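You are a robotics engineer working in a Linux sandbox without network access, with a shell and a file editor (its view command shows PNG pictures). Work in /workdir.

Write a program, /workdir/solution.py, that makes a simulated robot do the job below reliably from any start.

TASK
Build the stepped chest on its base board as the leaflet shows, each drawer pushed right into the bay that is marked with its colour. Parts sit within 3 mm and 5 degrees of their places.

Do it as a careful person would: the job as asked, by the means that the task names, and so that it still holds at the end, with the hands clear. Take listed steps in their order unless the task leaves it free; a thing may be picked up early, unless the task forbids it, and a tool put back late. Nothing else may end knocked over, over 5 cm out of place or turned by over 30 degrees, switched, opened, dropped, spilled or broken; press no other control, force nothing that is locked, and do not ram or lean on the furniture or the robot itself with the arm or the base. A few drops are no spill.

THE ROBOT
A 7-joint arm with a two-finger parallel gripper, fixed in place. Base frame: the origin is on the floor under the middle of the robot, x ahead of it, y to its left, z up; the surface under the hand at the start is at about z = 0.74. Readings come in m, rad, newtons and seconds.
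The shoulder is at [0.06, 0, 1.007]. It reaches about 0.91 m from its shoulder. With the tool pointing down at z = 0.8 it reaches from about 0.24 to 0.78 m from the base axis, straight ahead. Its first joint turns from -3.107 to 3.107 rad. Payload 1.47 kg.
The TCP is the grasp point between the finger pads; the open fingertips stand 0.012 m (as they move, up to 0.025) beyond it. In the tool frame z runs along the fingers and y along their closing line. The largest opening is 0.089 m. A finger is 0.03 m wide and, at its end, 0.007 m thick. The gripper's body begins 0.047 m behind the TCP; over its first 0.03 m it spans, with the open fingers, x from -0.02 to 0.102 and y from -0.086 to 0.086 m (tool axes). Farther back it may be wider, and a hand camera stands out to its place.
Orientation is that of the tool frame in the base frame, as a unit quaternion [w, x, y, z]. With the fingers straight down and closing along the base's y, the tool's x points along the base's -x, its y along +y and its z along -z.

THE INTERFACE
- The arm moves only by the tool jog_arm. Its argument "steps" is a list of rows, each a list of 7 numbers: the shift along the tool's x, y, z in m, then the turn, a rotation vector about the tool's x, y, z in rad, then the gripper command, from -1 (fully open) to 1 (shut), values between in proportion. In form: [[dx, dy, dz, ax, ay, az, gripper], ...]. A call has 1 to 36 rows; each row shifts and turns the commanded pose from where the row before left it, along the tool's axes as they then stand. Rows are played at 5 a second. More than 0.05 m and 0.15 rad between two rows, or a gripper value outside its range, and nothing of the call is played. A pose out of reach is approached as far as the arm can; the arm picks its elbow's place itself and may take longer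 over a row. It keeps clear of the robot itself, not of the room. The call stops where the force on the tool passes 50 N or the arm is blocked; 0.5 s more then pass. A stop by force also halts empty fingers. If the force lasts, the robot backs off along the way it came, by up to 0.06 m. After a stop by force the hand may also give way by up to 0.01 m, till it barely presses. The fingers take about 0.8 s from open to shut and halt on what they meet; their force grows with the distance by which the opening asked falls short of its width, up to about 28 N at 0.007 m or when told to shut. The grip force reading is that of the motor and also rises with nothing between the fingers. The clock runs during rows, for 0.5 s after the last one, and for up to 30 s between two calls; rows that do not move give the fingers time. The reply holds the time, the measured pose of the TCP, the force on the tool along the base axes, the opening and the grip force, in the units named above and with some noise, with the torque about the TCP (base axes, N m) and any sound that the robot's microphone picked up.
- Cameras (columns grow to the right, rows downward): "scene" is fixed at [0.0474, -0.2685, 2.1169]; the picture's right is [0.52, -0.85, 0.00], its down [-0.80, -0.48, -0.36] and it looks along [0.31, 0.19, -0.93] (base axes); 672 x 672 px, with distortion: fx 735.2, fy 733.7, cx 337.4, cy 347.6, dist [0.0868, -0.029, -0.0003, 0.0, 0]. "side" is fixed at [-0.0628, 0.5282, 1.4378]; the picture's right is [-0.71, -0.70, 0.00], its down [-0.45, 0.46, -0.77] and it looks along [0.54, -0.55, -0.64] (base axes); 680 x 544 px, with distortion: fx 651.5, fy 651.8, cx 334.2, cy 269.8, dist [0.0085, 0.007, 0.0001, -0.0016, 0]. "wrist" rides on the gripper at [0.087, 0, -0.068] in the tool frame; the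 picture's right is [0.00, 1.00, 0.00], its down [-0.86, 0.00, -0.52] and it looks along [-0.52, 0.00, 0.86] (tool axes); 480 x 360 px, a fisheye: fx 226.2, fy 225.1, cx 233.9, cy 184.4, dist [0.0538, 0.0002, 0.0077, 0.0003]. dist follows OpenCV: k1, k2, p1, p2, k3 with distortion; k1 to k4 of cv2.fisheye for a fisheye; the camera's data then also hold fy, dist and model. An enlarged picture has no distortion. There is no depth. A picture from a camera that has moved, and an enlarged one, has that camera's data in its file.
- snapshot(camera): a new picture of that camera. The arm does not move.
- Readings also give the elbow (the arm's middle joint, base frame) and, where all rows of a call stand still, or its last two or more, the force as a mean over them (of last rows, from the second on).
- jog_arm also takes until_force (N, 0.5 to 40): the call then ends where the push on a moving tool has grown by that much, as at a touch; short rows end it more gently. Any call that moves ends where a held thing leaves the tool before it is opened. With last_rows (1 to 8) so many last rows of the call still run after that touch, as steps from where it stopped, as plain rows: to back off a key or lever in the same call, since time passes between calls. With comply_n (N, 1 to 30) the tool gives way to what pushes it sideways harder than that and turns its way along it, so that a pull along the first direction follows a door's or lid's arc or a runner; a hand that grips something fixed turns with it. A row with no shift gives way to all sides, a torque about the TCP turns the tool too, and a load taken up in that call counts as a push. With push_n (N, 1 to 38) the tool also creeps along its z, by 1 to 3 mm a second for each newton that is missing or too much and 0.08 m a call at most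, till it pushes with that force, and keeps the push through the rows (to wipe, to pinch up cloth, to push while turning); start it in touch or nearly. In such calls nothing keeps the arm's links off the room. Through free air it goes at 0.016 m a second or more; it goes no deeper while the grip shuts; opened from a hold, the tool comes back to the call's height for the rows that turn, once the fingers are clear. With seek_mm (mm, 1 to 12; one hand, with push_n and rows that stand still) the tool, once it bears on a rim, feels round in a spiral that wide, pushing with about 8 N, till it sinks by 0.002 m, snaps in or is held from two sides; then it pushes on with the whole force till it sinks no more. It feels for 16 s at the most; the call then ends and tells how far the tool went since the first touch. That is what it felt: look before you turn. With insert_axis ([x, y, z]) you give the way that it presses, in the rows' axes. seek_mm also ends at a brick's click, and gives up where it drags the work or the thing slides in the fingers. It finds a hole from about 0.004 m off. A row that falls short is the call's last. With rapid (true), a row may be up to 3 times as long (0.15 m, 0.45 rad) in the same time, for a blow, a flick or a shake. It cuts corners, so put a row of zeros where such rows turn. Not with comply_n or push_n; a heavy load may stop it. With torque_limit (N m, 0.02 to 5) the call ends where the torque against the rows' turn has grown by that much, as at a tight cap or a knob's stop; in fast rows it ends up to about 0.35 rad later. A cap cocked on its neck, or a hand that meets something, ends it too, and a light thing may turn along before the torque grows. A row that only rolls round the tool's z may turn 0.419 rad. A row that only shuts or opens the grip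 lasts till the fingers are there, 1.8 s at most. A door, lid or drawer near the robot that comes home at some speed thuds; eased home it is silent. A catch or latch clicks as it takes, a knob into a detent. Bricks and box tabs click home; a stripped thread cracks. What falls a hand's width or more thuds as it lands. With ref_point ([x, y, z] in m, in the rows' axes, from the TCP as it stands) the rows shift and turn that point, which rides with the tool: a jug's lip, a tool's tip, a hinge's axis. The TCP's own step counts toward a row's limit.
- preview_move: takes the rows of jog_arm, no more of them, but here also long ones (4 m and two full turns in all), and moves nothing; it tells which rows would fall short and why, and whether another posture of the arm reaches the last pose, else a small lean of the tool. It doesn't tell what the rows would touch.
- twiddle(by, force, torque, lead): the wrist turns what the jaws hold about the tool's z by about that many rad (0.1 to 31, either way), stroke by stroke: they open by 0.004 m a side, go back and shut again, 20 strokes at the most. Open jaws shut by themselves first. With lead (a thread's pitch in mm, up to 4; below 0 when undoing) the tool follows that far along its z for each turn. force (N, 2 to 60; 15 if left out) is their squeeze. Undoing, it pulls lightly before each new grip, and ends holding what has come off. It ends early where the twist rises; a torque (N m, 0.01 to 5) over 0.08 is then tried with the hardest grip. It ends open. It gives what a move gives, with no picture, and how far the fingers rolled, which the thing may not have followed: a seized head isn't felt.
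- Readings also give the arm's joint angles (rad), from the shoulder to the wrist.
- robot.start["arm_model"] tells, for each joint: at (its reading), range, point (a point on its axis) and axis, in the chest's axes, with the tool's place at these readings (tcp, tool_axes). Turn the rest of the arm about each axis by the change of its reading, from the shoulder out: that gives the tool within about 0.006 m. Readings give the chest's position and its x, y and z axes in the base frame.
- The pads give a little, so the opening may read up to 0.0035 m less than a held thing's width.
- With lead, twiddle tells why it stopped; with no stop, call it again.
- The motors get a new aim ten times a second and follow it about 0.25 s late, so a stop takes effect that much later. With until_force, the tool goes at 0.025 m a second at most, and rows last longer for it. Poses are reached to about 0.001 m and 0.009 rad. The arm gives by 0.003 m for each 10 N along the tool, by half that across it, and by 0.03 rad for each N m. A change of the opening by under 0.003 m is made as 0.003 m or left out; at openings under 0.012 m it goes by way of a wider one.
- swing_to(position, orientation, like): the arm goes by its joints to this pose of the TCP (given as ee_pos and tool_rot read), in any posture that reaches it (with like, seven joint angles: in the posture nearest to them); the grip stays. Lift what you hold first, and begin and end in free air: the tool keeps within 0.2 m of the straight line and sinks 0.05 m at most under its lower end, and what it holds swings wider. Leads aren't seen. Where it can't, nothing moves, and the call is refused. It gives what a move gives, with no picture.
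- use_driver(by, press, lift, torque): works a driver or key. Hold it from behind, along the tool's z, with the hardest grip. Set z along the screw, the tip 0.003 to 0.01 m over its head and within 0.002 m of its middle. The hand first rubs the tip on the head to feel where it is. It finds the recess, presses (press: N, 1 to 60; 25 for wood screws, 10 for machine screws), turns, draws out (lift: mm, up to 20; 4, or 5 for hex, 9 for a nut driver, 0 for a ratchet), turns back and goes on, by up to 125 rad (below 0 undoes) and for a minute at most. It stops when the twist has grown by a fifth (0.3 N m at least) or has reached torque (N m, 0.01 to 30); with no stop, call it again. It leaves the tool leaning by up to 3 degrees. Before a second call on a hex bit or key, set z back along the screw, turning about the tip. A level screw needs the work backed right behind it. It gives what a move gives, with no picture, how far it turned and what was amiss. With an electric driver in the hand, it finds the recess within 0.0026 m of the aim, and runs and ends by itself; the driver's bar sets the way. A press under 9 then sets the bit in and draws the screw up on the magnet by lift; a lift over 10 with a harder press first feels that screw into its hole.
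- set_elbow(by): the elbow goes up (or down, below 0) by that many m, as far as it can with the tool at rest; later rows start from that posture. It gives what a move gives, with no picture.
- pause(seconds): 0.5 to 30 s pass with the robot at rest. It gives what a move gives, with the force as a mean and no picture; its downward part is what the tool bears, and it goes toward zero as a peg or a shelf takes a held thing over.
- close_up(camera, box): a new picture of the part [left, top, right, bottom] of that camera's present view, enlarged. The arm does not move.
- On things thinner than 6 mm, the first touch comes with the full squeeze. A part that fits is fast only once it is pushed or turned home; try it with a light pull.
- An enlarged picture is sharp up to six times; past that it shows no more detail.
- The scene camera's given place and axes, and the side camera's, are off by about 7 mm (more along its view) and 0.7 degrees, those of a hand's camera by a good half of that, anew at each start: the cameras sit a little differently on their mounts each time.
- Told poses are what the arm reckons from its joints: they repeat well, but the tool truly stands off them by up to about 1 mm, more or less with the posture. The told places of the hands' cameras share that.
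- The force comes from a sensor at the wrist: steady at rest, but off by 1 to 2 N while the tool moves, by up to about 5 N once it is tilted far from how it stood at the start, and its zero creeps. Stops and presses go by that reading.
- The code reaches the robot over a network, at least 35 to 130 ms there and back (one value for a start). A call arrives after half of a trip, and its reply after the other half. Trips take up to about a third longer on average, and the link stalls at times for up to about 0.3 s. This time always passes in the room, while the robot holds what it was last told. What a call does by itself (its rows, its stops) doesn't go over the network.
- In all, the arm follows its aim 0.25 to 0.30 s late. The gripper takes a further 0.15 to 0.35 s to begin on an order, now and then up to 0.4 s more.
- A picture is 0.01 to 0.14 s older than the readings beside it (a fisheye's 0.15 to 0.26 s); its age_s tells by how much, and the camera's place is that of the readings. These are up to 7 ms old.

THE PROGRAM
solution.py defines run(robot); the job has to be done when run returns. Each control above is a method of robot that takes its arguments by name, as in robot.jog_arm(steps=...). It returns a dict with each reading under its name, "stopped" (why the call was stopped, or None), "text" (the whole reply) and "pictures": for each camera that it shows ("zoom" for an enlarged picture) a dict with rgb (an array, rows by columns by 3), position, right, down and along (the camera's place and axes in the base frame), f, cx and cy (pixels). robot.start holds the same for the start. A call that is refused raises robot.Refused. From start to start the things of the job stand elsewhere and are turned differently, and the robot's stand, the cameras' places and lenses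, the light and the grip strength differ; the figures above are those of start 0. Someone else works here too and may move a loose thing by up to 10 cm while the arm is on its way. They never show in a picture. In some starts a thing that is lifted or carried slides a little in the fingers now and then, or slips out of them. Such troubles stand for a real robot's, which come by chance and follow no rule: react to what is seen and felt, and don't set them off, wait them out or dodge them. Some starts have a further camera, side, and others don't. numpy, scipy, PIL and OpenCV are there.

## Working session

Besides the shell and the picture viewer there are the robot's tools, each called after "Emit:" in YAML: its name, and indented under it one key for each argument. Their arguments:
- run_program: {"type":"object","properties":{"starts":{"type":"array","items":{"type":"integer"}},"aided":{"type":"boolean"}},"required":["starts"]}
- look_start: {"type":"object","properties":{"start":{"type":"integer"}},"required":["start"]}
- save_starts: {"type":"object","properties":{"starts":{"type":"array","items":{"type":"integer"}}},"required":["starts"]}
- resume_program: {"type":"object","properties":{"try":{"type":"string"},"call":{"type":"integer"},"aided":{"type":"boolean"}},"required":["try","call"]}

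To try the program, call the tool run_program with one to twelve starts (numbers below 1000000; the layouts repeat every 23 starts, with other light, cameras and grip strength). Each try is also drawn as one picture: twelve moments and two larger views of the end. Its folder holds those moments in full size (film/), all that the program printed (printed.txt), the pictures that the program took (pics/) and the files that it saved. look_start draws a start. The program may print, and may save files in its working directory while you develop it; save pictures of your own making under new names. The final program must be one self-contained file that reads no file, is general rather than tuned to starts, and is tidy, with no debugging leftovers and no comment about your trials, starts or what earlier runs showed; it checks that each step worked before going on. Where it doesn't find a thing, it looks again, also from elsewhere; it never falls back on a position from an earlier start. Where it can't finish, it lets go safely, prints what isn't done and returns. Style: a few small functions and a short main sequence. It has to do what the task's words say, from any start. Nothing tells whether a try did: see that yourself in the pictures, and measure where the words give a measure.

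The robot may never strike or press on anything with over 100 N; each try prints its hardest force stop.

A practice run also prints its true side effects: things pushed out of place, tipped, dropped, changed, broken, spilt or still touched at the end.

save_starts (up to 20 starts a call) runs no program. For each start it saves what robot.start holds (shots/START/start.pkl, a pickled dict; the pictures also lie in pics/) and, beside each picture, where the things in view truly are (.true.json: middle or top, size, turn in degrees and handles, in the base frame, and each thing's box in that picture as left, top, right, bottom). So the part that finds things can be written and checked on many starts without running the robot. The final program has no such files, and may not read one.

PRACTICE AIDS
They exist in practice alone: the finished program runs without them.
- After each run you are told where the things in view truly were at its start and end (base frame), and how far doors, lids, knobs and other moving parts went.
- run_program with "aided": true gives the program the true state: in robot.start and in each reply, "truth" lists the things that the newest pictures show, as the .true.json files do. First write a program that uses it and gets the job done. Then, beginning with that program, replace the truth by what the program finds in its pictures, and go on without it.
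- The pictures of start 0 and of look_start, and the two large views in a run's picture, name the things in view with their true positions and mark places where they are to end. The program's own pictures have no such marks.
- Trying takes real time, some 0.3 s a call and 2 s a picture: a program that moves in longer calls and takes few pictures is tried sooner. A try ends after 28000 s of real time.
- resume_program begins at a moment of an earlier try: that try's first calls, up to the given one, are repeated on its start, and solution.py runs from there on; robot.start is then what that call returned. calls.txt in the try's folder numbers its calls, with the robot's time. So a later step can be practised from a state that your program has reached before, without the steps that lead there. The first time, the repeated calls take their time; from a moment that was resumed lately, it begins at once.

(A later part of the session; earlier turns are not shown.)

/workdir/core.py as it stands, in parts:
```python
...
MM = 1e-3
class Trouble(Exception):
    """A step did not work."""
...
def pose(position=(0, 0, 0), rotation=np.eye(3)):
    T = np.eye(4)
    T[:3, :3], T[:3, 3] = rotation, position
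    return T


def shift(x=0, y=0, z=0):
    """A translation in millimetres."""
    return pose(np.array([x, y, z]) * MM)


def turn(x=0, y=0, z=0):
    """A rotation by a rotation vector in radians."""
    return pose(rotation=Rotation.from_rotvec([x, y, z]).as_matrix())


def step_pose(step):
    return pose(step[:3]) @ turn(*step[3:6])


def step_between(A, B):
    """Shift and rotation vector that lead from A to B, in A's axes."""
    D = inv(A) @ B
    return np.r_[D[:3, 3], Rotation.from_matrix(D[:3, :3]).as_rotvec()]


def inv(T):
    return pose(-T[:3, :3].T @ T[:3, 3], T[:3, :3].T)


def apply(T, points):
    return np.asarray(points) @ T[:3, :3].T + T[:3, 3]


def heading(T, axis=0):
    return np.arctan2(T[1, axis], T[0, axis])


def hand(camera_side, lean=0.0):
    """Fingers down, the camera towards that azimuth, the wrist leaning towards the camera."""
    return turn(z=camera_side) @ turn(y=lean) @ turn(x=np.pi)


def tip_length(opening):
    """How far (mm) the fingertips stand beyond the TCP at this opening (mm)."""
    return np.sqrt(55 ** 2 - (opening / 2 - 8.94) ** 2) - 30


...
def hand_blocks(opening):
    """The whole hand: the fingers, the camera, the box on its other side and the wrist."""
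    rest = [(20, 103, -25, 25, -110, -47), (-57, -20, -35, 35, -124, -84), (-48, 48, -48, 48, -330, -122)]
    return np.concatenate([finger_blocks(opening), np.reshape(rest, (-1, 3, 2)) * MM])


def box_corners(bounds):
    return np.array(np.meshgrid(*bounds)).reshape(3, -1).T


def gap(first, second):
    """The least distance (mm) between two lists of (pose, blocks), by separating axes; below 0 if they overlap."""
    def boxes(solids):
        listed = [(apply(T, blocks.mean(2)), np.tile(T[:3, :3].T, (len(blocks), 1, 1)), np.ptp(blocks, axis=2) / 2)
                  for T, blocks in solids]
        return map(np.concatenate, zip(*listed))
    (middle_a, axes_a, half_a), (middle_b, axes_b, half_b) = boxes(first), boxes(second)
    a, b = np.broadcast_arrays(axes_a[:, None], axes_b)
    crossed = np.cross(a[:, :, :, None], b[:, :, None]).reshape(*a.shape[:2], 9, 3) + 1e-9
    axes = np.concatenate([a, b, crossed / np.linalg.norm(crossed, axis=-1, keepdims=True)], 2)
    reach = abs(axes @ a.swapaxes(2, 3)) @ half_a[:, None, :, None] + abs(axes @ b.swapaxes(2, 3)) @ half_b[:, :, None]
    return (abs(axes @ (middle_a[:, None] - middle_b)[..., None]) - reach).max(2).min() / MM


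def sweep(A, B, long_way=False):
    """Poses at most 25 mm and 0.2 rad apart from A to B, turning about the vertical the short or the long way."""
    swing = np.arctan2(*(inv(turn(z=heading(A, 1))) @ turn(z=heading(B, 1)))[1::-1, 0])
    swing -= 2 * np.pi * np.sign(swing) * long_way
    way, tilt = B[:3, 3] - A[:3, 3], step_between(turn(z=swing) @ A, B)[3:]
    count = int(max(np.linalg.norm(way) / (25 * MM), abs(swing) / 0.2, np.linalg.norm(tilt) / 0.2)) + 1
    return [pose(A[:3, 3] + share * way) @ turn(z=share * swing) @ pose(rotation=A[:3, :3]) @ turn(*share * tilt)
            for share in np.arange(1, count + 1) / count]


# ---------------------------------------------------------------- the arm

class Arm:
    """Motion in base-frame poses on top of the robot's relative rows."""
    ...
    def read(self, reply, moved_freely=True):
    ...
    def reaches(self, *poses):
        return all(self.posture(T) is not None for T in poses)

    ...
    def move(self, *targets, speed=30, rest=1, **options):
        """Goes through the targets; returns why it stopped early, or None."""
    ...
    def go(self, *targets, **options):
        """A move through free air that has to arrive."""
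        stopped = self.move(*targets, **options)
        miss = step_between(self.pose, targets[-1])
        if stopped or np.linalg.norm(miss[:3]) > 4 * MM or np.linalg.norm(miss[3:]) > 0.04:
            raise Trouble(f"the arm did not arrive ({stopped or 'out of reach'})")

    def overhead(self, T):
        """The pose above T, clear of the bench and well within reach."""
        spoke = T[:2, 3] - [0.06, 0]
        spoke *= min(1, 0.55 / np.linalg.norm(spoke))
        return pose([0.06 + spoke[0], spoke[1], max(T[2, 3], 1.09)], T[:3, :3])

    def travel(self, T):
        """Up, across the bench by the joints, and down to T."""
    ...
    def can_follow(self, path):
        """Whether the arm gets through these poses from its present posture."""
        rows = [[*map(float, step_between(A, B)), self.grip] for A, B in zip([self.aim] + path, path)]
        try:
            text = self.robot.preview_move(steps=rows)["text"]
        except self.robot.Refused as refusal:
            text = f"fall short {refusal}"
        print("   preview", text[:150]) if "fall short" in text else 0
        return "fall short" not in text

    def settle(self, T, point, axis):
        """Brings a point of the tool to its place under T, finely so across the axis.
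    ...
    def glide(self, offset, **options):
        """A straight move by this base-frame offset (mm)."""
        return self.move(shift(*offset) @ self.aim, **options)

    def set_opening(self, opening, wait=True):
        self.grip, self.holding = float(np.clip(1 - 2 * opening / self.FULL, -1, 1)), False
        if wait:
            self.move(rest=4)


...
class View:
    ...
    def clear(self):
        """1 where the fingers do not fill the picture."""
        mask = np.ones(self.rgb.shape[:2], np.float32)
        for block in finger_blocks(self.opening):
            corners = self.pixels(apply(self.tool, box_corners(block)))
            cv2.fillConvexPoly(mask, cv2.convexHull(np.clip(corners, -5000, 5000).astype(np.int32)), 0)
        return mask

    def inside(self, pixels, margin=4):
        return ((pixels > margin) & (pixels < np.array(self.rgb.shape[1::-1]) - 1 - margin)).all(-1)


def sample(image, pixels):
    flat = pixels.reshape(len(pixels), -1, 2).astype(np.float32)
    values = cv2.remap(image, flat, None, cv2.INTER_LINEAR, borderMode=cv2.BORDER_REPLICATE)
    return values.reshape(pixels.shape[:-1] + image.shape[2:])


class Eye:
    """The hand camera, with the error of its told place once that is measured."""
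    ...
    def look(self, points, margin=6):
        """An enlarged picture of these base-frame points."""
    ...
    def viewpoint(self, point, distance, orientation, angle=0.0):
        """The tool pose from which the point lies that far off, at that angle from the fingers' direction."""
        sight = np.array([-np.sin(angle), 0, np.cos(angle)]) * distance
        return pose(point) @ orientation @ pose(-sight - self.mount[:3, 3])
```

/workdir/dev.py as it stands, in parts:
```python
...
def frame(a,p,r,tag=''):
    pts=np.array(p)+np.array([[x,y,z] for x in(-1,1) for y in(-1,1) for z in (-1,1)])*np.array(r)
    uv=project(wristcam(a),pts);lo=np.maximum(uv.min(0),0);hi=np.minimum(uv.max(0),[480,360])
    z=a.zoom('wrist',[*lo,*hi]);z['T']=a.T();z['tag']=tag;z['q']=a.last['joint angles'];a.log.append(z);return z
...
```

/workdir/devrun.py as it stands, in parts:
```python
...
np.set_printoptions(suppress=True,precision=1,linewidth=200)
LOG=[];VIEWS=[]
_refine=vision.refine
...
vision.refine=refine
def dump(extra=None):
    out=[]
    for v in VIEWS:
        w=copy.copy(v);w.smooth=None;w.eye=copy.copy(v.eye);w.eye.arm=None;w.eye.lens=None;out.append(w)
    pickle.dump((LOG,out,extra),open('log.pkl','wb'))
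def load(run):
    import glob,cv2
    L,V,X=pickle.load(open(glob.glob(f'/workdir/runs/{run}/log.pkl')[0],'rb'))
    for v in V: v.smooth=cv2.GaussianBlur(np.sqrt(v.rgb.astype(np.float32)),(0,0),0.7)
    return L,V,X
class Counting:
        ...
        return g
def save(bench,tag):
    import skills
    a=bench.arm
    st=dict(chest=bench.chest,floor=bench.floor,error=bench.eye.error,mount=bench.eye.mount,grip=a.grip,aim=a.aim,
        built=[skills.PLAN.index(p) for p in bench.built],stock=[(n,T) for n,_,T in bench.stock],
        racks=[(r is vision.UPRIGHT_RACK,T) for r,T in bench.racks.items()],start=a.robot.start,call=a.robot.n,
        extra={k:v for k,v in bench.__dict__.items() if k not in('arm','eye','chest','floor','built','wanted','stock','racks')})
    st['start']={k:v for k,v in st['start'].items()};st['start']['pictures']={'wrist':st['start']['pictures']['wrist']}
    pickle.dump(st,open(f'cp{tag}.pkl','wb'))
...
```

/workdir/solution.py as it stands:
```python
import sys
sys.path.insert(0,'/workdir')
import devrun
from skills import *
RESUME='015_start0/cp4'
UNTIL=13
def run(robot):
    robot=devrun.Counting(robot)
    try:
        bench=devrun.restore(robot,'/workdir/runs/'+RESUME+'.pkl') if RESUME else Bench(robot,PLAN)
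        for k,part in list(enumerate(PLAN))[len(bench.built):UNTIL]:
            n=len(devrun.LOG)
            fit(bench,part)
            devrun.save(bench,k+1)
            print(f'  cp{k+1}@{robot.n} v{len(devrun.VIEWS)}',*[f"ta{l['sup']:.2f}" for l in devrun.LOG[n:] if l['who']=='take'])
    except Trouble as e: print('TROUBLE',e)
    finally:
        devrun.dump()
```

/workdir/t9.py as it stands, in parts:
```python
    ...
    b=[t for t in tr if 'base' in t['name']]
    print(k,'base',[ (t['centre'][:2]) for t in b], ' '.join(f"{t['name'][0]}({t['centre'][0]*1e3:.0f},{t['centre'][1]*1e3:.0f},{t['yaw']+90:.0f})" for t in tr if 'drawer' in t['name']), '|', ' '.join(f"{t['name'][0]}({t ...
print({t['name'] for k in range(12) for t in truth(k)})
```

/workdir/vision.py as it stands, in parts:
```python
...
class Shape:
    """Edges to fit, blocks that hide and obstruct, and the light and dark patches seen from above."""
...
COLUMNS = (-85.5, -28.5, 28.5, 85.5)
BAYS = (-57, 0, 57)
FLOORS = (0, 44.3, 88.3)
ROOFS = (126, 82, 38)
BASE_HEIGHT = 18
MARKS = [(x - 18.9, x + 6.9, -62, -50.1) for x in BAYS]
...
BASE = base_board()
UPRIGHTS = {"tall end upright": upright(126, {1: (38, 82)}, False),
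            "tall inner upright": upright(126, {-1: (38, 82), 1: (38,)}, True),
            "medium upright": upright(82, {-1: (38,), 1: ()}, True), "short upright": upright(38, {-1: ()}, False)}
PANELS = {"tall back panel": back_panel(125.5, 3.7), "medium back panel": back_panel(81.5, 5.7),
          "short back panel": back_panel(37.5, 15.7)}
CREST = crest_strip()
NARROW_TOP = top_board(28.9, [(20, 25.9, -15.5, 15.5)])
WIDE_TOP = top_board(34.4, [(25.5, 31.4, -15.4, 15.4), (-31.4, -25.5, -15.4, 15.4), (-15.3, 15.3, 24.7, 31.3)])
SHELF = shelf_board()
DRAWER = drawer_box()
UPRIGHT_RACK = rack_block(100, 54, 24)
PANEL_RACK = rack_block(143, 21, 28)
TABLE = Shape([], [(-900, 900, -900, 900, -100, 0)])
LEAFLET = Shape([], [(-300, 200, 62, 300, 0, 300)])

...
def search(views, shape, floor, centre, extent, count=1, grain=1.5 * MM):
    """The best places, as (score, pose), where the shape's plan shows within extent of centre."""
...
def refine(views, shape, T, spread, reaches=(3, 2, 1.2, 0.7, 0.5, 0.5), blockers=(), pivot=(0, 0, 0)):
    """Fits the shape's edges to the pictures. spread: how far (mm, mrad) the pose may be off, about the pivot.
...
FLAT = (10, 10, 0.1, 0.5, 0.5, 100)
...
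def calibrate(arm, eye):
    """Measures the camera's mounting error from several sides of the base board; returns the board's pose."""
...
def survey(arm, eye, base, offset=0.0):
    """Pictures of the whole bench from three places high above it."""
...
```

```bash
cd /workdir && python3 - <<'E'
s=open('core.py').read()
a=s.index('def sweep(');b=s.index('# ---------------------------------------------------------------- the arm')
s=s[:a]+'''def sweep(A, B, corners, long_way=False):
    """Poses about 20 mm apart along straight lines through the corners, turning from A's attitude to B's on the way."""
    swing = (heading(B, 1) - heading(A, 1) + np.pi) % (2 * np.pi) - np.pi
    swing -= 2 * np.pi * np.sign(swing) * long_way
    tilt = step_between(turn(z=swing) @ A, B)[3:]
    along = np.r_[0, np.cumsum(np.linalg.norm(np.diff(corners, axis=0), axis=1) + 1e-6)]
    count = int(max(along[-1] / (20 * MM), abs(swing) / 0.15, np.linalg.norm(tilt) / 0.15)) + 1
    for share in np.arange(count + 1) / count:
        position = [np.interp(share * along[-1], along, values) for values in np.transpose(corners)]
        yield pose(position) @ turn(z=share * swing) @ pose(rotation=A[:3, :3]) @ turn(*share * tilt)


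'''+s[b:]
s=s.replace('''        rows = [[*map(float, step_between(A, B)), self.grip] for A, B in zip([self.aim] + path, path)]
''','''        path = [self.aim, *path[:-1:len(path) // 30 + 1], path[-1]]
        rows = [[*map(float, step_between(A, B)), self.grip] for A, B in zip(path, path[1:])]
''')
s=s.replace('''def gap(first, second):
    """The least distance (mm) between two lists of (pose, blocks), by separating axes; below 0 if they overlap."""
    def boxes(solids):
        listed = [(apply(T, blocks.mean(2)), np.tile(T[:3, :3].T, (len(blocks), 1, 1)), np.ptp(blocks, axis=2) / 2)
                  for T, blocks in solids]
        return map(np.concatenate, zip(*listed))
    (middle_a, axes_a, half_a), (middle_b, axes_b, half_b) = boxes(first), boxes(second)
''','''def boxes(solids):
    """Middles, axes and half sizes of all blocks in a list of (pose, blocks)."""
    listed = [(apply(T, blocks.mean(2)), np.tile(T[:3, :3].T, (len(blocks), 1, 1)), np.ptp(blocks, axis=2) / 2)
              for T, blocks in solids]
    return [np.concatenate(column) for column in zip(*listed)]


def gap(first, second):
    """The least distance (mm) between two sets of boxes, by separating axes; below 0 if they overlap."""
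    (middle_a, axes_a, half_a), (middle_b, axes_b, half_b) = first, second
''')
open('core.py','w').write(s)
s=open('vision.py').read()
s+='''

def colours(views, points):
    """For each view the shares of red, green and blue (per cent) at base-frame points; NaN where it does not show them."""
    shares = []
    for view in views:
        pixels = view.pixels(points)
        rgb = sample(view.smooth, pixels) ** 2
        shown = view.inside(pixels) & (sample(view.clear(), pixels) > 0.99)
        shares.append(np.where(shown[..., None], 100 * rgb / (rgb.sum(-1, keepdims=True) + 1e-6), np.nan))
    return np.array(shares)


def colour_along(views, T, start, end):
    """The usual colour along a line given in T's axes (mm)."""
    shares = colours(views, apply(T, np.linspace(start, end, 9) * MM)).reshape(-1, 3)
    shares = shares[~np.isnan(shares[:, 0])]
    return np.median(shares, axis=0) if len(shares) else np.zeros(3)


def free_spots(views, base):
    """Points on the bench with bare mat all round them."""
    grid = np.dstack(np.meshgrid(np.arange(-500, 500, 5), np.arange(-250, 200, 5), -BASE_HEIGHT))
    points = apply(base, grid * MM)
    shares = colours(views, points)
    bare = (np.linalg.norm(shares - np.nanmedian(shares.reshape(-1, 3), axis=0), axis=-1) < 4).any(0)
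    bare = cv2.morphologyEx(bare.astype(np.uint8), cv2.MORPH_CLOSE, np.ones((3, 3), np.uint8))
    room = cv2.distanceTransform(np.pad(bare, 1), cv2.DIST_L2, 5)[1:-1, 1:-1] * 5
    return points[::4, ::4][room[::4, ::4] > 55]
'''
open('vision.py','w').write(s)
E
cat > skills.py <<'E'
from collections import namedtuple
from scipy.optimize import linear_sum_assignment
from vision import *

Part = namedtuple("Part", "name shape place fit")
Thing = namedtuple("Thing", "name shape pose")
Grasp = namedtuple("Grasp", "pose width")
DRAWER_NAMES = ("left bay drawer", "middle bay drawer", "right bay drawer")


# ---------------------------------------------------------------- the bench

class Bench:
    """What is known of the bench: the fixtures, the chest so far and where the loose parts are."""
    BOARDS = {"wide top board": WIDE_TOP, "narrow top board": NARROW_TOP, "shelf board": SHELF}
    RACKS = ((UPRIGHT_RACK, (-75, -25, 25, 75), UPRIGHTS),
             (PANEL_RACK, (-105, -35, 35, 105), {**PANELS, "crest strip": CREST}))

    def __init__(self, robot, plan):
        self.arm = Arm(robot)
        self.eye = Eye(self.arm)
        self.chest = calibrate(self.arm, self.eye)
        self.floor = self.chest[2, 3] - BASE_HEIGHT * MM
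        self.fixtures = {TABLE: self.chest @ shift(z=-BASE_HEIGHT), BASE: self.chest}
        self.wanted, self.built, self.stock, self.homes, self.surveys = list(plan), [], [], [], 0
        self.marks, self.spots = [], []

    def solids(self, but=None):
        things = [(thing.pose, thing.shape.blocks) for thing in self.built + self.stock if thing is not but]
        return [(T, shape.blocks) for shape, T in self.fixtures.items()] + things

    def vacant(self, shape, T):
        """Whether the middle of the shape lies outside the base board and the loose parts that are known."""
        middle = apply(T, shape.corners.mean(0))
        others = [(BASE, self.chest)] + [(thing.shape, thing.pose) for thing in self.stock]
        return not any((abs(apply(inv(P), middle) - other.corners.mean(0)) < np.ptp(other.corners, axis=0) / 2 + 10 * MM)[:2].all()
                       for other, P in others)

    def candidates(self, views, shape, count):
        found = search(views, shape, self.floor, self.chest[:2, 3], np.array([0.37, 0.62]), count, 2 * MM)
        return ((score, T) for score, T in found if self.vacant(shape, T))

    def lacks(self, name):
        return [part.name for part in self.wanted].count(name) > [thing.name for thing in self.stock].count(name)

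    def drawer_name(self, views, T):
        """The bay whose mark has the colour of this drawer's front, or None."""
        differences = np.linalg.norm(self.marks - colour_along(views, T, (-18, 3, 37), (18, 3, 37)), axis=1)
        return DRAWER_NAMES[differences.argmin()] if differences.min() < 4 else None

    def stock_drawers(self, views):
        fits = [refine(views, DRAWER, T @ flip, FLAT, (4, 3, 2, 1.2, 1.2)) for _, T in self.candidates(views, DRAWER, 20)
                for flip in (np.eye(4), shift(y=83.5) @ turn(z=np.pi))]
        for T, support in sorted(fits, key=lambda fit: -fit[1]):
            name = self.drawer_name(views, T)
            if support > 0.45 and self.lacks(name) and self.vacant(DRAWER, T):
                self.stock.append(Thing(name, DRAWER, T))

    def stock_boards(self, views, name, shape):
        for score, T in self.candidates(views, shape, 12):
            T, support = refine(views, shape, T, FLAT, (4, 3, 2, 1.2, 1.2))
            if score > 0.6 and support > 0.6 and self.lacks(name):
                self.stock.append(Thing(name, shape, T))

    def stock_rack(self, views, rack, slots, shapes):
        """Finds a rack, looks at it from two sides and tells which part stands in which slot."""
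        for T in [self.fixtures[rack]] if rack in self.fixtures else [T for _, T in self.candidates(views, rack, 3)]:
            T, close = refine(views, rack, T, FLAT, (4, 3, 2, 1.2, 1.2))[0], []
            for side in (-0.5, 0.5):
                self.arm.travel(self.eye.viewpoint(apply(T, [0, 0, 0.06]), 0.3, hand(heading(T) + np.pi / 2 + side, -0.7), 0.2))
                close.append(self.eye.look(apply(T, box_corners([(slots[0] - 30, slots[-1] + 30), (-45, 45), (10, 140)]) * MM), 0))
            T, _ = refine(close, rack, T, FLAT, (6, 4, 3, 2, 1.2, 1))
            fits = [[refine(close, shape, T @ shift(x, 0, shape.rest), (1.5, 1.5, 0.5, 10, 10, 10), (3, 2, 1.2, 1, 1),
                            [(T, rack.blocks)]) for x in slots] for shape in shapes.values()]
            _, choice = linear_sum_assignment([[-support for _, support in row] for row in fits])
            found = [row[slot] for row, slot in zip(fits, choice)]
            print("  rack", *[f"{support:.2f}" for _, support in found], "others", f"{np.sort([s for row in fits for _, s in row])[-len(found) - 1]:.2f}")
            if np.mean([support for _, support in found]) > 0.35:
                self.fixtures[rack] = T
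                self.stock += [Thing(name, shape, P) for (name, shape), (P, _) in zip(shapes.items(), found)]
                return

    def take_stock(self):
        """Surveys the bench, from somewhat different places each time."""
        views = survey(self.arm, self.eye, self.chest, (0, 0.07, -0.07)[self.surveys % 3])
        if not self.surveys:
            self.marks = np.array([colour_along(views, self.chest, (x0 + 3, -56, 0), (x1 - 3, -56, 0)) for x0, x1, _, _ in MARKS])
        self.surveys += 1
        self.stock, self.spots = [], free_spots(views, self.chest)
        self.stock_drawers(views)
        for name, shape in self.BOARDS.items():
            if self.lacks(name):
                self.stock_boards(views, name, shape)
        for rack, slots, shapes in self.RACKS:
            if any(map(self.lacks, shapes)):
                self.stock_rack(views, rack, slots, {name: shape for name, shape in shapes.items() if self.lacks(name)})
        if PANEL_RACK in self.fixtures:
            self.fixtures[LEAFLET] = self.fixtures[PANEL_RACK]
        self.homes += [thing for thing in self.stock if thing.shape is not DRAWER]
        print("  stock", len(self.stock), "lacks", [part.name for part in self.wanted if self.lacks(part.name)], "spots", len(self.spots))

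    def find(self, name):
        """The loose parts of that name."""
        for _ in range(4):
            found = [thing for thing in self.stock if thing.name == name]
            if found:
                return found
            self.take_stock()
        raise Trouble("it was not found")

    def forget(self, thing):
        self.stock = [other for other in self.stock if other is not thing]


# ---------------------------------------------------------------- taking and carrying

LEANS = (0, 0.18, 0.35, 0.5)
FRONT, BACK, LEFT = -np.pi / 2, np.pi / 2, np.pi
PLAY = 12


def pinch(at, depth, width, camera_side, lean=0.0):
    """A grasp from above whose fingers cross the point at (mm) and end depth beyond it."""
    return Grasp(shift(*at) @ hand(camera_side, lean) @ shift(z=depth - tip_length(width)), width)


def corner_pinch(at, width, camera_side, lean):
    """A grasp that has the fingertips' corners away from the camera at that point (mm)."""
    return Grasp(shift(*at) @ hand(camera_side, lean) @ shift(15, 0, -tip_length(width)), width)


def can_grasp(bench, T, grasp, but=None):
    """Whether the hand has room and reach for this grasp on a part at T."""
    path, obstacles = [shift(z=rise) @ T @ grasp.pose for rise in (0, 25, 60)], boxes(bench.solids(but)[1:])
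    blocks = hand_blocks(grasp.width + PLAY)
    return gap(boxes([(P, blocks) for P in path]), obstacles) > 0 and bench.arm.reaches(path[0], path[-1])


def grip(bench, thing, grasp, lift):
    """Looks closely, grips the thing and lifts it; returns its pose in the tool frame."""
    arm, T = bench.arm, thing.pose
    arm.set_opening(grasp.width + PLAY, wait=False)
    arm.travel(shift(z=50) @ T @ grasp.pose)
    view = bench.eye.look(apply(T, thing.shape.corners), 10)
    T, support = refine([view], thing.shape, T, (3, 3, 0.5, 1, 1, 20), blockers=bench.solids(thing))
    print(f"{thing.name}: seen {support:.2f}", end=" ")
    bench.forget(thing)
    bench.last_seen = T[:3, 3]
    if support < 0.45:
        raise Trouble("it is not where it was")
    arm.go(shift(z=30) @ T @ grasp.pose, rest=0)
    if arm.move(T @ grasp.pose, speed=10, until_force=8):
        raise Trouble("the fingers met something")
    arm.set_opening(0)
    print(f"w{arm.opening - grasp.width:.1f}", end=" ")
    if abs(arm.opening + 1.5 - grasp.width) > 3.5:
        raise Trouble("the fingers did not close on it")
    arm.holding = arm.opening
    held = step_pose(step_between(arm.pose, T @ grasp.pose) * (1, 0, 1, 0, 1, 0)) @ inv(grasp.pose)
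    arm.go(shift(z=lift) @ arm.aim, speed=10, rest=0)
    return held


def routes(bench, shape, held, T):
    """Tool paths that take the held part clear of everything to the tool pose T, low and short ones first."""
    arm, obstacles, blocks = bench.arm, boxes(bench.solids()), hand_blocks(bench.arm.opening)
    middle = held @ pose(shape.corners.mean(0))
    A, B = arm.aim @ middle, T @ middle
    start, end = A[:3, 3], B[:3, 3]
    vias = [(start + end) / 2] + [apply(bench.chest, np.array([x, y, 0]) * MM)
                                  for x in range(-300, 301, 50) for y in range(-150, 151, 50)]
    options = [(np.linalg.norm((via - start)[:2]) + np.linalg.norm((via - end)[:2]) + 3 * rise + 0.25 * long_way,
                max(start[2], end[2]) + rise, via, long_way)
               for via in vias for rise in np.arange(0, 0.22, 0.02) for long_way in (False, True)]
    for _, height, via, long_way in sorted(options, key=lambda option: option[0]):
        path = []
        for P in sweep(A, B, [(*point[:2], height) for point in (start, via, end)], long_way):
            path.append(P @ inv(middle))
            if gap(boxes([(path[-1], blocks), (path[-1] @ held, shape.blocks)]), obstacles) < 11:
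                break
        else:
            yield long_way, path + [T]


def carry(bench, shape, held, T):
    tries = {False: 0, True: 0}
    for long_way, path in routes(bench, shape, held, T):
        tries[long_way] += 1
        if tries[long_way] <= 4 and bench.arm.can_follow(path):
            print(f"carry {len(path)} h{((path[0] @ held)[2, 3] - bench.floor) * 1e3:.0f}", "long" * long_way, end=" ")
            return bench.arm.go(*path, rest=2)
        if min(tries.values()) >= 4:
            break
    print("carry high", end=" ")
    bench.arm.travel(T)


def let_go(arm, away):
    arm.set_opening(arm.opening + 8)
    arm.go(shift(*away) @ arm.aim, speed=10, rest=2)


def set_down(bench, thing, held, T):
    """Puts the held thing down at T, where it counts as a loose part again."""
    arm = bench.arm
    carry(bench, thing.shape, held, shift(z=25) @ T @ inv(held))
    held = measure_held(bench, thing.shape, held, [bench.eye.look(apply(arm.pose @ held, thing.shape.corners), 10)])
    arm.go(shift(z=8) @ T @ inv(held), rest=0)
    arm.glide((0, 0, -9), speed=2, until_force=3)
    let_go(arm, (0, 0, 50))
    bench.stock.insert(0, thing._replace(pose=T))


def restage(bench, thing, grasps):
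    """Moves a thing to where one of the grasps can take it: a board to its rails, a drawer to the bare mat."""
    if thing.shape is DRAWER:
        handles = [pinch((0, 36, 32), 18, 46.4, side, lean) for lean in (0, -0.25, 0.25) for side in (BACK, FRONT)]
        spots = sorted(bench.spots, key=lambda spot: np.linalg.norm(spot - thing.pose[:3, 3]))
        places = [pose(spot, bench.chest[:3, :3]) @ shift(y=-32) for spot in spots]
    else:
        raise Trouble("the hand cannot get at it")
    for handle in (handle for handle in handles if can_grasp(bench, thing.pose, handle, thing)):
        for T in places:
            free = gap(boxes([(shift(z=3) @ T, thing.shape.blocks)]), boxes(bench.solids(thing))) > 1
            if free and can_grasp(bench, T, handle, thing) and any(can_grasp(bench, T, grasp, thing) for grasp in grasps):
                return set_down(bench, thing, grip(bench, thing, handle, 25), T)
    raise Trouble("the hand cannot get at it")


def take(bench, part, grasps, lift):
    """Grips such a part with the first grasp that the hand has room for; returns its pose in the tool frame."""
    for _ in range(3):
        things = bench.find(part.name)
        for thing in things:
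            for grasp in grasps:
                if can_grasp(bench, thing.pose, grasp, thing):
                    return grip(bench, thing, grasp, lift)
        print("restage", end=" ")
        restage(bench, things[0], grasps)
    raise Trouble("the hand cannot get at it")


# ---------------------------------------------------------------- aiming and checking

UP, OUT = (0, 0, 1), (0, -1, 0)


def measure_held(bench, shape, held, views):
    """The part's pose in the tool frame as the pictures show it; it may have slid between the pads."""
    tool, closing, pads = views[0].tool, abs(held[1, :3]) > 0.7, shift(z=15)

    def fitted(slide, play, reaches):
        spread = np.r_[np.where(closing, 0.5, play), np.where(closing, 7 * play, 6)]
        return refine(views, shape, tool @ slide @ held, spread, reaches, bench.solids(), (inv(held) @ pads)[:3, 3])
    firm = fitted(np.eye(4), 0.6, (1.5, 1, 0.7, 0.5, 0.5))
    slid = max((fitted(pads @ shift(z=sag) @ turn(y=tilt) @ inv(pads), 5, (4, 3, 2, 1.2, 0.7, 0.5, 0.5))
                for sag in (0, 5) for tilt in (-0.15, -0.07, 0, 0.07, 0.15)), key=lambda fit: fit[1])
    print(f"held {firm[1]:.2f}", *[f"SLID {slid[1]:.2f}", step_between(tool @ held, slid[0]) * 1e3] * (slid[1] > firm[1] + 0.08), end=" ")
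    return inv(tool) @ (slid if slid[1] > firm[1] + 0.08 else firm)[0]


def measure_guides(bench, guides, view, point, load):
    """How far the things that guide a part stand off their places, at that base-frame point."""
    offsets, weights = [np.zeros(3)], [0.1]
    for guide in guides:
        T, support = refine([view], guide.shape, guide.pose, (0.7, 0.7, 0.5, 3, 3, 6), (2, 1.2, 0.7, 0.5, 0.5),
                            [load] + bench.solids())
        offsets.append(apply(T @ inv(guide.pose), point) - point)
        weights.append(support)
    return pose(np.average(offsets, axis=0, weights=weights))


def insert(bench, shape, held, place, guides, axis, lead, entry, stop, aside=(0, 0, 0)):
    """Moves the held part in against the axis until it is stop (mm) short of its place.
    Its point lead meets the guides entry (mm) short of the place; it is first measured that far aside from there."""
    arm, axis = bench.arm, np.array(axis)
    way, lead, tail = place[:3, :3] @ axis, np.array(lead) * MM, (lead + axis * (entry - stop)) * MM
    mouth, stand = apply(place @ shift(*axis * entry), lead), place @ shift(*axis * (entry + 14) + aside)
    carry(bench, shape, held, stand @ inv(held))
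    for _ in range(6):
        views = [bench.eye.look(apply(arm.pose @ held, shape.corners), 10),
                 bench.eye.look(mouth + box_corners([(-42, 42)] * 2 + [(-12, 12)]) * MM, 0)]
        held = measure_held(bench, shape, held, views)
        goal = measure_guides(bench, guides, views[1], mouth, (views[1].tool @ held, shape.blocks)) @ place
        arm.go(goal @ shift(*axis * (entry + 10)) @ inv(held), rest=0)
        arm.settle(goal @ shift(*axis * (entry + 2)) @ inv(held), apply(held, lead), way)

        def to_go(point, short):
            return (apply(goal, point) - apply(arm.pose @ held, point)) / MM + way * short
        if not arm.glide(way * (to_go(lead, max(entry - 5, stop)) @ way), speed=1.5, rest=2, until_force=5):
            for _ in range(3):
                if not arm.glide(to_go(tail, stop), speed=4, rest=2, until_force=10):
                    break
        left = -to_go(lead, stop) @ way
        print(f"left {left:.1f}", *[np.round(arm.reply["force"])] * bool(arm.reply["stopped"]), end=" ")
        if left < 3:
            return
        arm.glide(way * (to_go(lead, entry + 8) @ way), speed=5)
        arm.go(stand @ inv(held), speed=15, rest=2)
    raise Trouble("it did not go in")


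def place_of(bench, part):
    return bench.chest @ shift(*part.place)


def bay_sides(bench, part):
    """The two uprights of the part's bay."""
    return [thing for thing in bench.built[:4] if abs((inv(place_of(bench, part)) @ thing.pose)[0, 3]) < 40 * MM]


def check(bench, part):
    """How far (mm) the part's corners are from their places."""
    place = place_of(bench, part)
    view = bench.eye.look(apply(place, part.shape.corners), 10)
    T, support = refine([view], part.shape, place, (2, 2, 2, 20, 20, 20), blockers=bench.solids())
    print(f"placed {support:.2f}", step_between(place, T) * 1e3, end="")


# ---------------------------------------------------------------- the kinds of parts

def fit_upright(bench, part):
    held = take(bench, part, [pinch((0, 0, part.shape.plan_z), 18, 9, FRONT, lean) for lean in LEANS], 35)
    insert(bench, part.shape, held, place_of(bench, part), [Thing("base", BASE, bench.chest)], UP, (0, 0, -12), 12, -1.5)
    let_go(bench.arm, (0, 0, 45))
    check(bench, part)


def fit_panel(bench, part):
    held = take(bench, part, [pinch((-2, 0, part.shape.size[2]), 16, 4, LEFT, lean) for lean in LEANS], 40)
    entry = ROOFS[max(0, BAYS.index(part.place[0]) - 1)]
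    insert(bench, part.shape, held @ turn(z=np.pi), place_of(bench, part), bay_sides(bench, part), UP, (0, 0, 0), entry, -1.5, (0, 45, 0))
    let_go(bench.arm, (0, 0, 45))
    check(bench, part)


def fit_crest(bench, part):
    held = take(bench, part, [pinch((0, 0, 22.5), 12, 6, LEFT, lean) for lean in LEANS], 30)
    guides = [thing for thing in bench.built if thing.shape is WIDE_TOP]
    insert(bench, part.shape, held @ turn(z=np.pi), place_of(bench, part), guides, UP, (0, 0, -7.5), 7.5, -1.5, (0, 30, 0))
    let_go(bench.arm, (0, 0, 45))
    check(bench, part)


def fit_wide_top(bench, part):
    held = take(bench, part, [pinch((0, 25, 8), 7.5, 68.7, FRONT)], 25)
    insert(bench, part.shape, held, place_of(bench, part), bay_sides(bench, part), UP, (0, 0, 0), 7.5, -1.5)
    let_go(bench.arm, (0, 0, 45))
    check(bench, part)


def fit_narrow_top(bench, part):
    """The taller upright leaves no room for a finger, so the board is set down behind its place and pushed home."""
    arm, place = bench.arm, place_of(bench, part)
    held = take(bench, part, [pinch((0, 50, 8), 11, 57.8, FRONT)], 25)
    insert(bench, part.shape, held, place @ shift(0.5, 12.5), bay_sides(bench, part), UP, (0, 0, 0), 12, 7.5, (14, 0, 0))
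    let_go(arm, (0, 0, 20))
    pusher = place @ pinch((2, 46.9 + 15, 8), 10, 24, FRONT).pose
    arm.go(pusher @ shift(-22, 0, -22), rest=0)
    arm.set_opening(24)
    arm.go(pusher @ shift(-22), speed=10)
    arm.move(pusher, speed=2, until_force=5, rest=2)
    arm.go(pusher @ shift(-5), pusher @ shift(-5, 0, -45), rest=2)
    check(bench, part)


def push_home(bench, part, face, opening, distance):
    """Pushes the part's point face (mm) to its place with the edges of the fingertips."""
    arm, out = bench.arm, bench.chest[:3, :3] @ OUT
    pusher = place_of(bench, part) @ corner_pinch(face, opening, FRONT, 0.42).pose
    arm.go(shift(*out * (distance + 12)) @ pusher, speed=15, rest=0)
    arm.set_opening(opening)
    stopped = arm.move(pusher, speed=3, until_force=6, rest=2)
    print(f"push {(arm.pose - pusher)[:3, 3] @ out * 1e3:.1f}", *[np.round(arm.reply["force"])] * bool(stopped), end=" ")
    arm.go(shift(*out * 30) @ pusher, speed=10, rest=0)
    arm.set_opening(70)


def fit_shelf(bench, part):
    held = take(bench, part, [corner_pinch((0, -25.5, -2), 52.8, FRONT, 0.25)], 25)
    insert(bench, part.shape, held, place_of(bench, part) @ shift(z=0.3), bay_sides(bench, part), OUT, (0, 39.5, 3), 80, 20)
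    let_go(bench.arm, bench.chest[:3, :3] @ OUT * 25)
    push_home(bench, part, (0, -39.5, 1), 20, 20)
    check(bench, part)


def fit_drawer(bench, part):
    held = take(bench, part, [corner_pinch((0, 19, 15), 46.4, FRONT, 0.25)], 30)
    stop = 40 if part.place[2] == 0 else 25
    insert(bench, part.shape, held, place_of(bench, part) @ shift(z=2), bay_sides(bench, part), OUT, (0, 77.5, 0), 80, stop)
    let_go(bench.arm, bench.chest[:3, :3] @ OUT * 45)
    push_home(bench, part, (0, -13, 17), 0, stop)
    check(bench, part)


def look_around(bench, point):
    """Pictures of the bench around a point, from above and from two sides."""
    point, views = [*point[:2], bench.floor], []
    for side, lean in ((0, -0.42), (np.pi / 2, -0.1), (-np.pi / 2, -0.1)):
        bench.arm.travel(bench.eye.viewpoint(point, 0.38, hand(side, lean), 0.42))
        views.append(bench.eye.look(point + box_corners([(-170, 170), (-170, 170), (0, 30)]) * MM, 0))
    return views


def fit(bench, part):
    arm = bench.arm
    for attempt in range(5):
        try:
            part.fit(bench, part)
            bench.wanted.remove(part)
            bench.built.append(Thing(part.name, part.shape, place_of(bench, part)))
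            return
        except Trouble as trouble:
            print(f"\n!! {part.name}: {trouble} @{arm.robot.n} w{arm.opening:.1f}", arm.pose[:3, 3] * 1e3)
            if arm.holding or "found" in str(trouble) or "get at" in str(trouble):
                raise
            point = arm.pose[:3, 3]
            arm.go(shift(z=40) @ arm.aim)
            arm.set_opening(88)
            import devrun
            devrun.EXTRA.append((part.name, point, look_around(bench, point), bench.solids()))
            bench.take_stock()
    raise Trouble("it could not be fitted")


PLAN = [Part(name, shape, (x, 0, 0), fit_upright) for (name, shape), x in zip(UPRIGHTS.items(), COLUMNS)]
PLAN += [Part(name, shape, (x, 37.3, 0), fit_panel) for (name, shape), x in zip(PANELS.items(), BAYS)]
PLAN += [Part("narrow top board", NARROW_TOP, (BAYS[bay] + 5.55, 0, ROOFS[bay]), fit_narrow_top) for bay in (2, 1)]
PLAN += [Part("wide top board", WIDE_TOP, (BAYS[0], 0, ROOFS[0]), fit_wide_top)]
PLAN += [Part("shelf board", SHELF, (BAYS[bay], -4.5, ROOFS[level]), fit_shelf) for bay, level in ((0, 2), (0, 1), (1, 2))]
PLAN += [Part(name, DRAWER, (BAYS[bay], -42.7, z), fit_drawer) for bay, name in enumerate(DRAWER_NAMES) for z in FLOORS[:3 - bay]]
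PLAN += [Part("crest strip", CREST, (BAYS[0], 28, ROOFS[0] + 8), fit_crest)]
E
python3 - <<'E'
s=open('/workdir/devrun.py').read()
s=s.replace("LOG=[];VIEWS=[]","LOG=[];VIEWS=[];EXTRA=[]")
s=s.replace('''def dump(extra=None):
    out=[]
    for v in VIEWS:
        w=copy.copy(v);w.smooth=None;w.eye=copy.copy(v.eye);w.eye.arm=None;w.eye.lens=None;out.append(w)
    pickle.dump((LOG,out,extra),open('log.pkl','wb'))''','''def bare(v):
    w=copy.copy(v);w.smooth=None;w.eye=copy.copy(v.eye);w.eye.arm=None;w.eye.lens=None;return w
def dump():
    pickle.dump((LOG,[bare(v) for v in VIEWS],[(n,p,[bare(v) for v in vs],s) for n,p,vs,s in EXTRA]),open('log.pkl','wb'))''')
s=s.replace("    for v in V: v.smooth","    for v in V+[v for x in X or [] for v in x[2]]: v.smooth")
a=s.index('def save(')
s=s[:a]+'''def shapes():
    v=vision
    return [v.BASE,*v.UPRIGHTS.values(),*v.PANELS.values(),v.CREST,v.NARROW_TOP,v.WIDE_TOP,v.SHELF,v.DRAWER,v.UPRIGHT_RACK,v.PANEL_RACK,v.TABLE,v.LEAFLET]
class P(pickle.Pickler):
    def persistent_id(s,o):
        for i,x in enumerate(shapes()):
            if o is x: return i
class U(pickle.Unpickler):
    def persistent_load(s,i): return shapes()[i]
def save(bench,tag):
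    import skills
    a=bench.arm
    st=dict(error=bench.eye.error,grip=a.grip,aim=a.aim,holding=a.holding,wanted=[skills.PLAN.index(p) for p in bench.wanted],start=dict(a.robot.start),
        extra={k:v for k,v in bench.__dict__.items() if k not in('arm','eye','wanted')})
    st['start']['pictures']={'wrist':st['start']['pictures']['wrist']}
    P(open(f'cp{tag}.pkl','wb')).dump(st)
def restore(robot,path):
    import skills
    st=U(open(path,'rb')).load();now=robot.start;robot.start=st['start']
    b=skills.Bench.__new__(skills.Bench);b.arm=core.Arm(robot);b.eye=core.Eye(b.arm)
    b.arm.read(now,False);b.arm.aim=st['aim'];b.arm.grip=st['grip'];b.arm.holding=st['holding'];b.eye.error=st['error']
    b.wanted=[skills.PLAN[i] for i in st['wanted']]
    b.__dict__.update(st['extra']);return b
'''
open('/workdir/devrun.py','w').write(s)
E
cat > dev_main.py <<'E'
import sys,time
sys.path.insert(0,'/workdir')
import devrun
from skills import *
RESUME=None
UNTIL=20
def run(robot):
    robot=devrun.Counting(robot)
    try:
        bench=devrun.restore(robot,'/workdir/runs/'+RESUME+'.pkl') if RESUME else Bench(robot,PLAN)
        for k,part in list(enumerate(PLAN))[len(bench.built):UNTIL]:
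            fit(bench,part)
            devrun.save(bench,k+1)
            print(f' cp{k+1}@{robot.n} v{len(devrun.VIEWS)}')
    except Trouble as e: print('TROUBLE',e)
    finally:
        devrun.dump();print('cpu',round(time.process_time()))
E
cp dev_main.py solution.py
python3 - <<'E'
import sys; sys.path.insert(0,'/workdir')
from t_surv import *
from skills import *
for k in (0,3,5,6,8,11):
    V,base,tr=load(k)
    b=Bench.__new__(Bench);b.chest=base;b.floor=base[2,3]-.018;b.wanted=PLAN;b.stock=[];b.built=[]
    b.marks = np.array([colour_along(V, b.chest, (x0 + 3, -56, 0), (x1 - 3, -56, 0)) for x0, x1, _, _ in MARKS])
    t=time.time();b.stock_drawers(V)
    for n,s in b.BOARDS.items(): b.stock_boards(V,n,s)
    sp=free_spots(V,base)
    print(k,[t.name[:4] for t in b.stock],len(sp),(apply(inv(base),sp)*1e3)[::12,:2].round().astype(int).tolist(),round(time.time()-t))
E
```

```text
0 ['midd', 'midd', 'righ', 'left', 'left', 'left', 'wide', 'narr', 'narr', 'shel', 'shel', 'shel'] 45 [[-440, -150], [-420, 50], [-360, 70], [-400, 110]] 6
3 ['midd', 'left', 'midd', 'left', 'left', 'righ', 'wide', 'narr', 'narr', 'shel', 'shel'] 33 [[-80, -150], [-240, -70], [-400, 130]] 6
5 ['midd', 'righ', 'left', 'midd', 'left', 'left', 'wide', 'narr', 'narr', 'shel', 'shel', 'shel'] 20 [[-440, -150], [-400, 90]] 6
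6 ['midd', 'left', 'midd', 'left', 'righ', 'left', 'wide', 'narr', 'narr', 'shel', 'shel', 'shel'] 20 [[-160, -150], [220, -110]] 6
8 ['left', 'midd', 'left', 'midd', 'righ', 'left', 'wide', 'narr', 'narr', 'shel', 'shel', 'shel'] 34 [[-440, -150], [-440, -90], [-340, 110]] 6
11 ['midd', 'left', 'midd', 'left', 'righ', 'left', 'wide', 'narr', 'narr', 'shel', 'shel', 'shel'] 29 [[-120, -150], [120, -150], [-420, 130]] 6
```

```bash
cd /workdir && python3 - <<'E'
s=open('vision.py').read()
s=s.replace('''LEAFLET = Shape''','''UNDERLAY = Shape([], [(-126, 126, -83, 71, -BASE_HEIGHT, -10)])
LEAFLET = Shape''').replace("return points[::4, ::4][room[::4, ::4] > 55]","return list(points[::4, ::4][room[::4, ::4] > 55])")
open('vision.py','w').write(s)
s=open('skills.py').read()
s=s.replace("BASE: self.chest}","BASE: self.chest, UNDERLAY: self.chest}")
s=s.replace('''                self.stock.append(Thing(name, DRAWER, T))
''','''                self.stock.append(Thing(name, DRAWER, T))
                self.spots.append(apply(T, [0, 32 * MM, 0]))
''')
open('skills.py','w').write(s)
s=open('devrun.py').read()
s=s.replace("v.TABLE,v.LEAFLET]","v.TABLE,v.LEAFLET,v.UNDERLAY]")
open('devrun.py','w').write(s)
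E
```

```text
(no output)
```

Emit:
run_program:
  starts: [1]

```text
start 1: the program ran to its end; ended at 150 s after 82 calls; force stops 0; side effects: none; picture: runs/017_start1/film.png
truly, at the start (base frame, m): tall end upright middle [0.748, 0.235, 0.819], turned -66.0 degrees; tall inner upright middle [0.789, 0.142, 0.819], turned -66.0 degrees; medium upright middle [0.729, 0.279, 0.797], turned -66.0 degrees; short upright middle [0.768, 0.189, 0.775], turned -66.0 degrees; tall back panel middle [0.712, -0.211, 0.807], turned -100.0 degrees; medium back panel middle [0.724, -0.142, 0.787], turned -100.0 degrees; short back panel middle [0.699, -0.28, 0.775], turned -100.0 degrees; wide top board middle [0.396, 0.358, 0.764], turned -89.0 degrees; narrow top board middle [0.398, 0.255, 0.764], turned -89.0 degrees; narrow top board middle [0.4, 0.162, 0.764], turned -89.0 degrees; crest strip middle [0.687, -0.348, 0.77], turned -100.0 degrees; blue chest drawer middle [0.54, -0.307, 0.758], turned -34.0 degrees; shelf board middle [0.555, 0.4, 0.763], turned -91.0 degrees; blue chest drawer middle [0.419, -0.243, 0.758], turned -92.0 degrees; shelf board middle [0.553, 0.315, 0.763], turned -91.0 degrees; blue chest drawer middle [0.403, -0.454, 0.758], turned -84.0 degrees
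truly, at the end (base frame, m): tall end upright middle [0.566, 0.055, 0.819], turned -90.0 degrees; tall inner upright middle [0.791, 0.143, 0.821], turned -66.0 degrees; medium upright middle [0.729, 0.279, 0.797], turned -66.0 degrees; short upright middle [0.768, 0.189, 0.775], turned -66.0 degrees; tall back panel middle [0.712, -0.211, 0.807], turned -100.0 degrees; medium back panel middle [0.724, -0.142, 0.787], turned -100.0 degrees; short back panel middle [0.699, -0.28, 0.775], turned -100.0 degrees; wide top board middle [0.396, 0.358, 0.764], turned -89.0 degrees; narrow top board middle [0.398, 0.255, 0.764], turned -89.0 degrees; narrow top board middle [0.4, 0.162, 0.764], turned -89.0 degrees; crest strip middle [0.687, -0.348, 0.77], turned -100.0 degrees; blue chest drawer middle [0.54, -0.307, 0.758], turned -34.0 degrees; shelf board middle [0.555, 0.4, 0.763], turned -91.0 degrees; blue chest drawer middle [0.419, -0.243, 0.758], turned -92.0 degrees; shelf board middle [0.553, 0.315, 0.763], turned -91.0 degrees; blue chest drawer middle [0.403, -0.454, 0.758], turned -84.0 degrees
  rack 0.99 0.96 0.92 0.91 others 0.91
  rack 0.98 0.95 0.78 0.91 others 0.62
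  stock 20 lacks [] spots 33
tall end upright: seen 0.88 w-0.2 carry 15 h54  held 0.79 left 1.7 placed 0.97 [-0.1  0.7  0.1  2.2 -1.1 -3.7] cp1@68 v16
tall inner upright: seen 0.84 w-0.2 
!! tall inner upright: it slipped out of the fingers @76 w0.0 [785.9 142.6 926.6]
TROUBLE a place is out of reach
cpu 20
```

```bash
cd /workdir && sed -n 66,84p runs/017_start1/calls.txt; ls runs/017_start1/film; cat runs/017_start1/printed.txt | tail -5 | cut -c1-300
```

```text
66 120.8 s jog_arm
67 122.8 s jog_arm
68 122.9 s close_up
69 125.2 s jog_arm
70 128.1 s swing_to
71 130.9 s jog_arm
72 131.0 s close_up
73 132.0 s jog_arm
74 134.0 s jog_arm
75 136.0 s jog_arm
76 137.7 s jog_arm
77 138.9 s jog_arm
78 141.3 s jog_arm
79 143.7 s jog_arm
80 147.3 s swing_to
81 149.6 s jog_arm
82 149.6 s close_up
00_0s.png
01_12s.png
02_27s.png
03_42s.png
04_61s.png
05_73s.png
06_79s.png
07_95s.png
08_108s.png
09_121s.png
10_136s.png
11_150s.png
tall end upright: seen 0.88 w-0.2 carry 15 h54  held 0.79 left 1.7 placed 0.97 [-0.1  0.7  0.1  2.2 -1.1 -3.7] cp1@68 v16
tall inner upright: seen 0.84 w-0.2 
!! tall inner upright: it slipped out of the fingers @76 w0.0 [785.9 142.6 926.6]
TROUBLE a place is out of reach
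cpu 20
```

View /workdir/runs/017_start1/film.png

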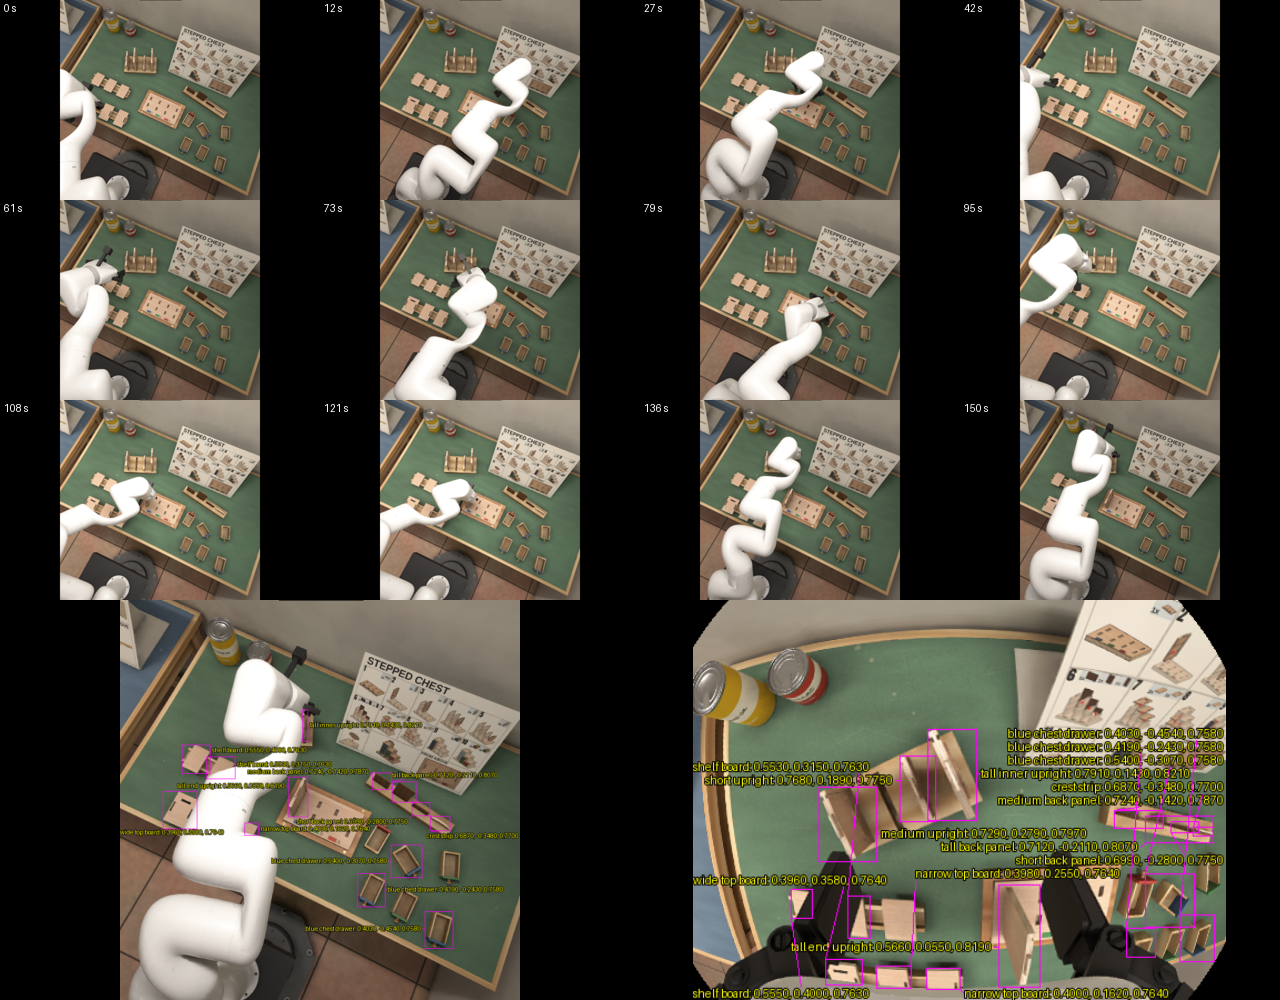

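```bash
cd /workdir && python3 - <<'E'
s=open('skills.py').read()
a=s.index('def look_around');b=s.index('def fit(bench')
s=s[:a]+'''def look_around(bench, point):
    """Pictures of the bench around a point, from above and from both sides."""
    arm, point, views = bench.arm, np.array([*point[:2], bench.floor]), []
    for side in (0, 0.4, -0.4):
        T = bench.eye.viewpoint(point, 0.4, turn(z=np.arctan2(point[1], point[0])) @ turn(x=side) @ hand(0, -0.42), 0.42)
        arm.travel(pose([*arm.overhead(T)[:2, 3], T[2, 3]], T[:3, :3]))
        views.append(bench.eye.look(point + box_corners([(-170, 170), (-170, 170), (0, 30)]) * MM, 0))
    return views


'''+s[b:]
s=s.replace('''        print(f"left {left:.1f}"''','''        if left > 2 or arm.reply["stopped"]: print(f"left {left:.1f}"''')
s=s.replace('''    print(f"w{arm.opening - grasp.width:.1f}", end=" ")''','''    if abs(arm.opening - grasp.width + 0.3) > 0.5: print(f"w{arm.opening - grasp.width:.1f}", end=" ")''')
s=s.replace('''print(f"{thing.name}: seen {support:.2f}", end=" ")''','''print(f"{thing.name[:9]} {support:.2f}", end=" ")''')
s=s.replace('''print(f"carry {len(path)} h{((path[0] @ held)[2, 3] - bench.floor) * 1e3:.0f}", "long" * long_way, end=" ")''','''print(f"c{len(path)}h{((path[0] @ held)[2, 3] - bench.floor) * 1e3:.0f}" + "long" * long_way, end=" ")''')
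s=s.replace('''    print(f"placed {support:.2f}", step_between(place, T) * 1e3, end="")''','''    print(f"ok {support:.2f} {np.linalg.norm(apply(T, part.shape.corners) - apply(place, part.shape.corners), axis=1).max() * 1e3:.1f}", end="")''')
open('skills.py','w').write(s)
E
```

```text
(no output)
```

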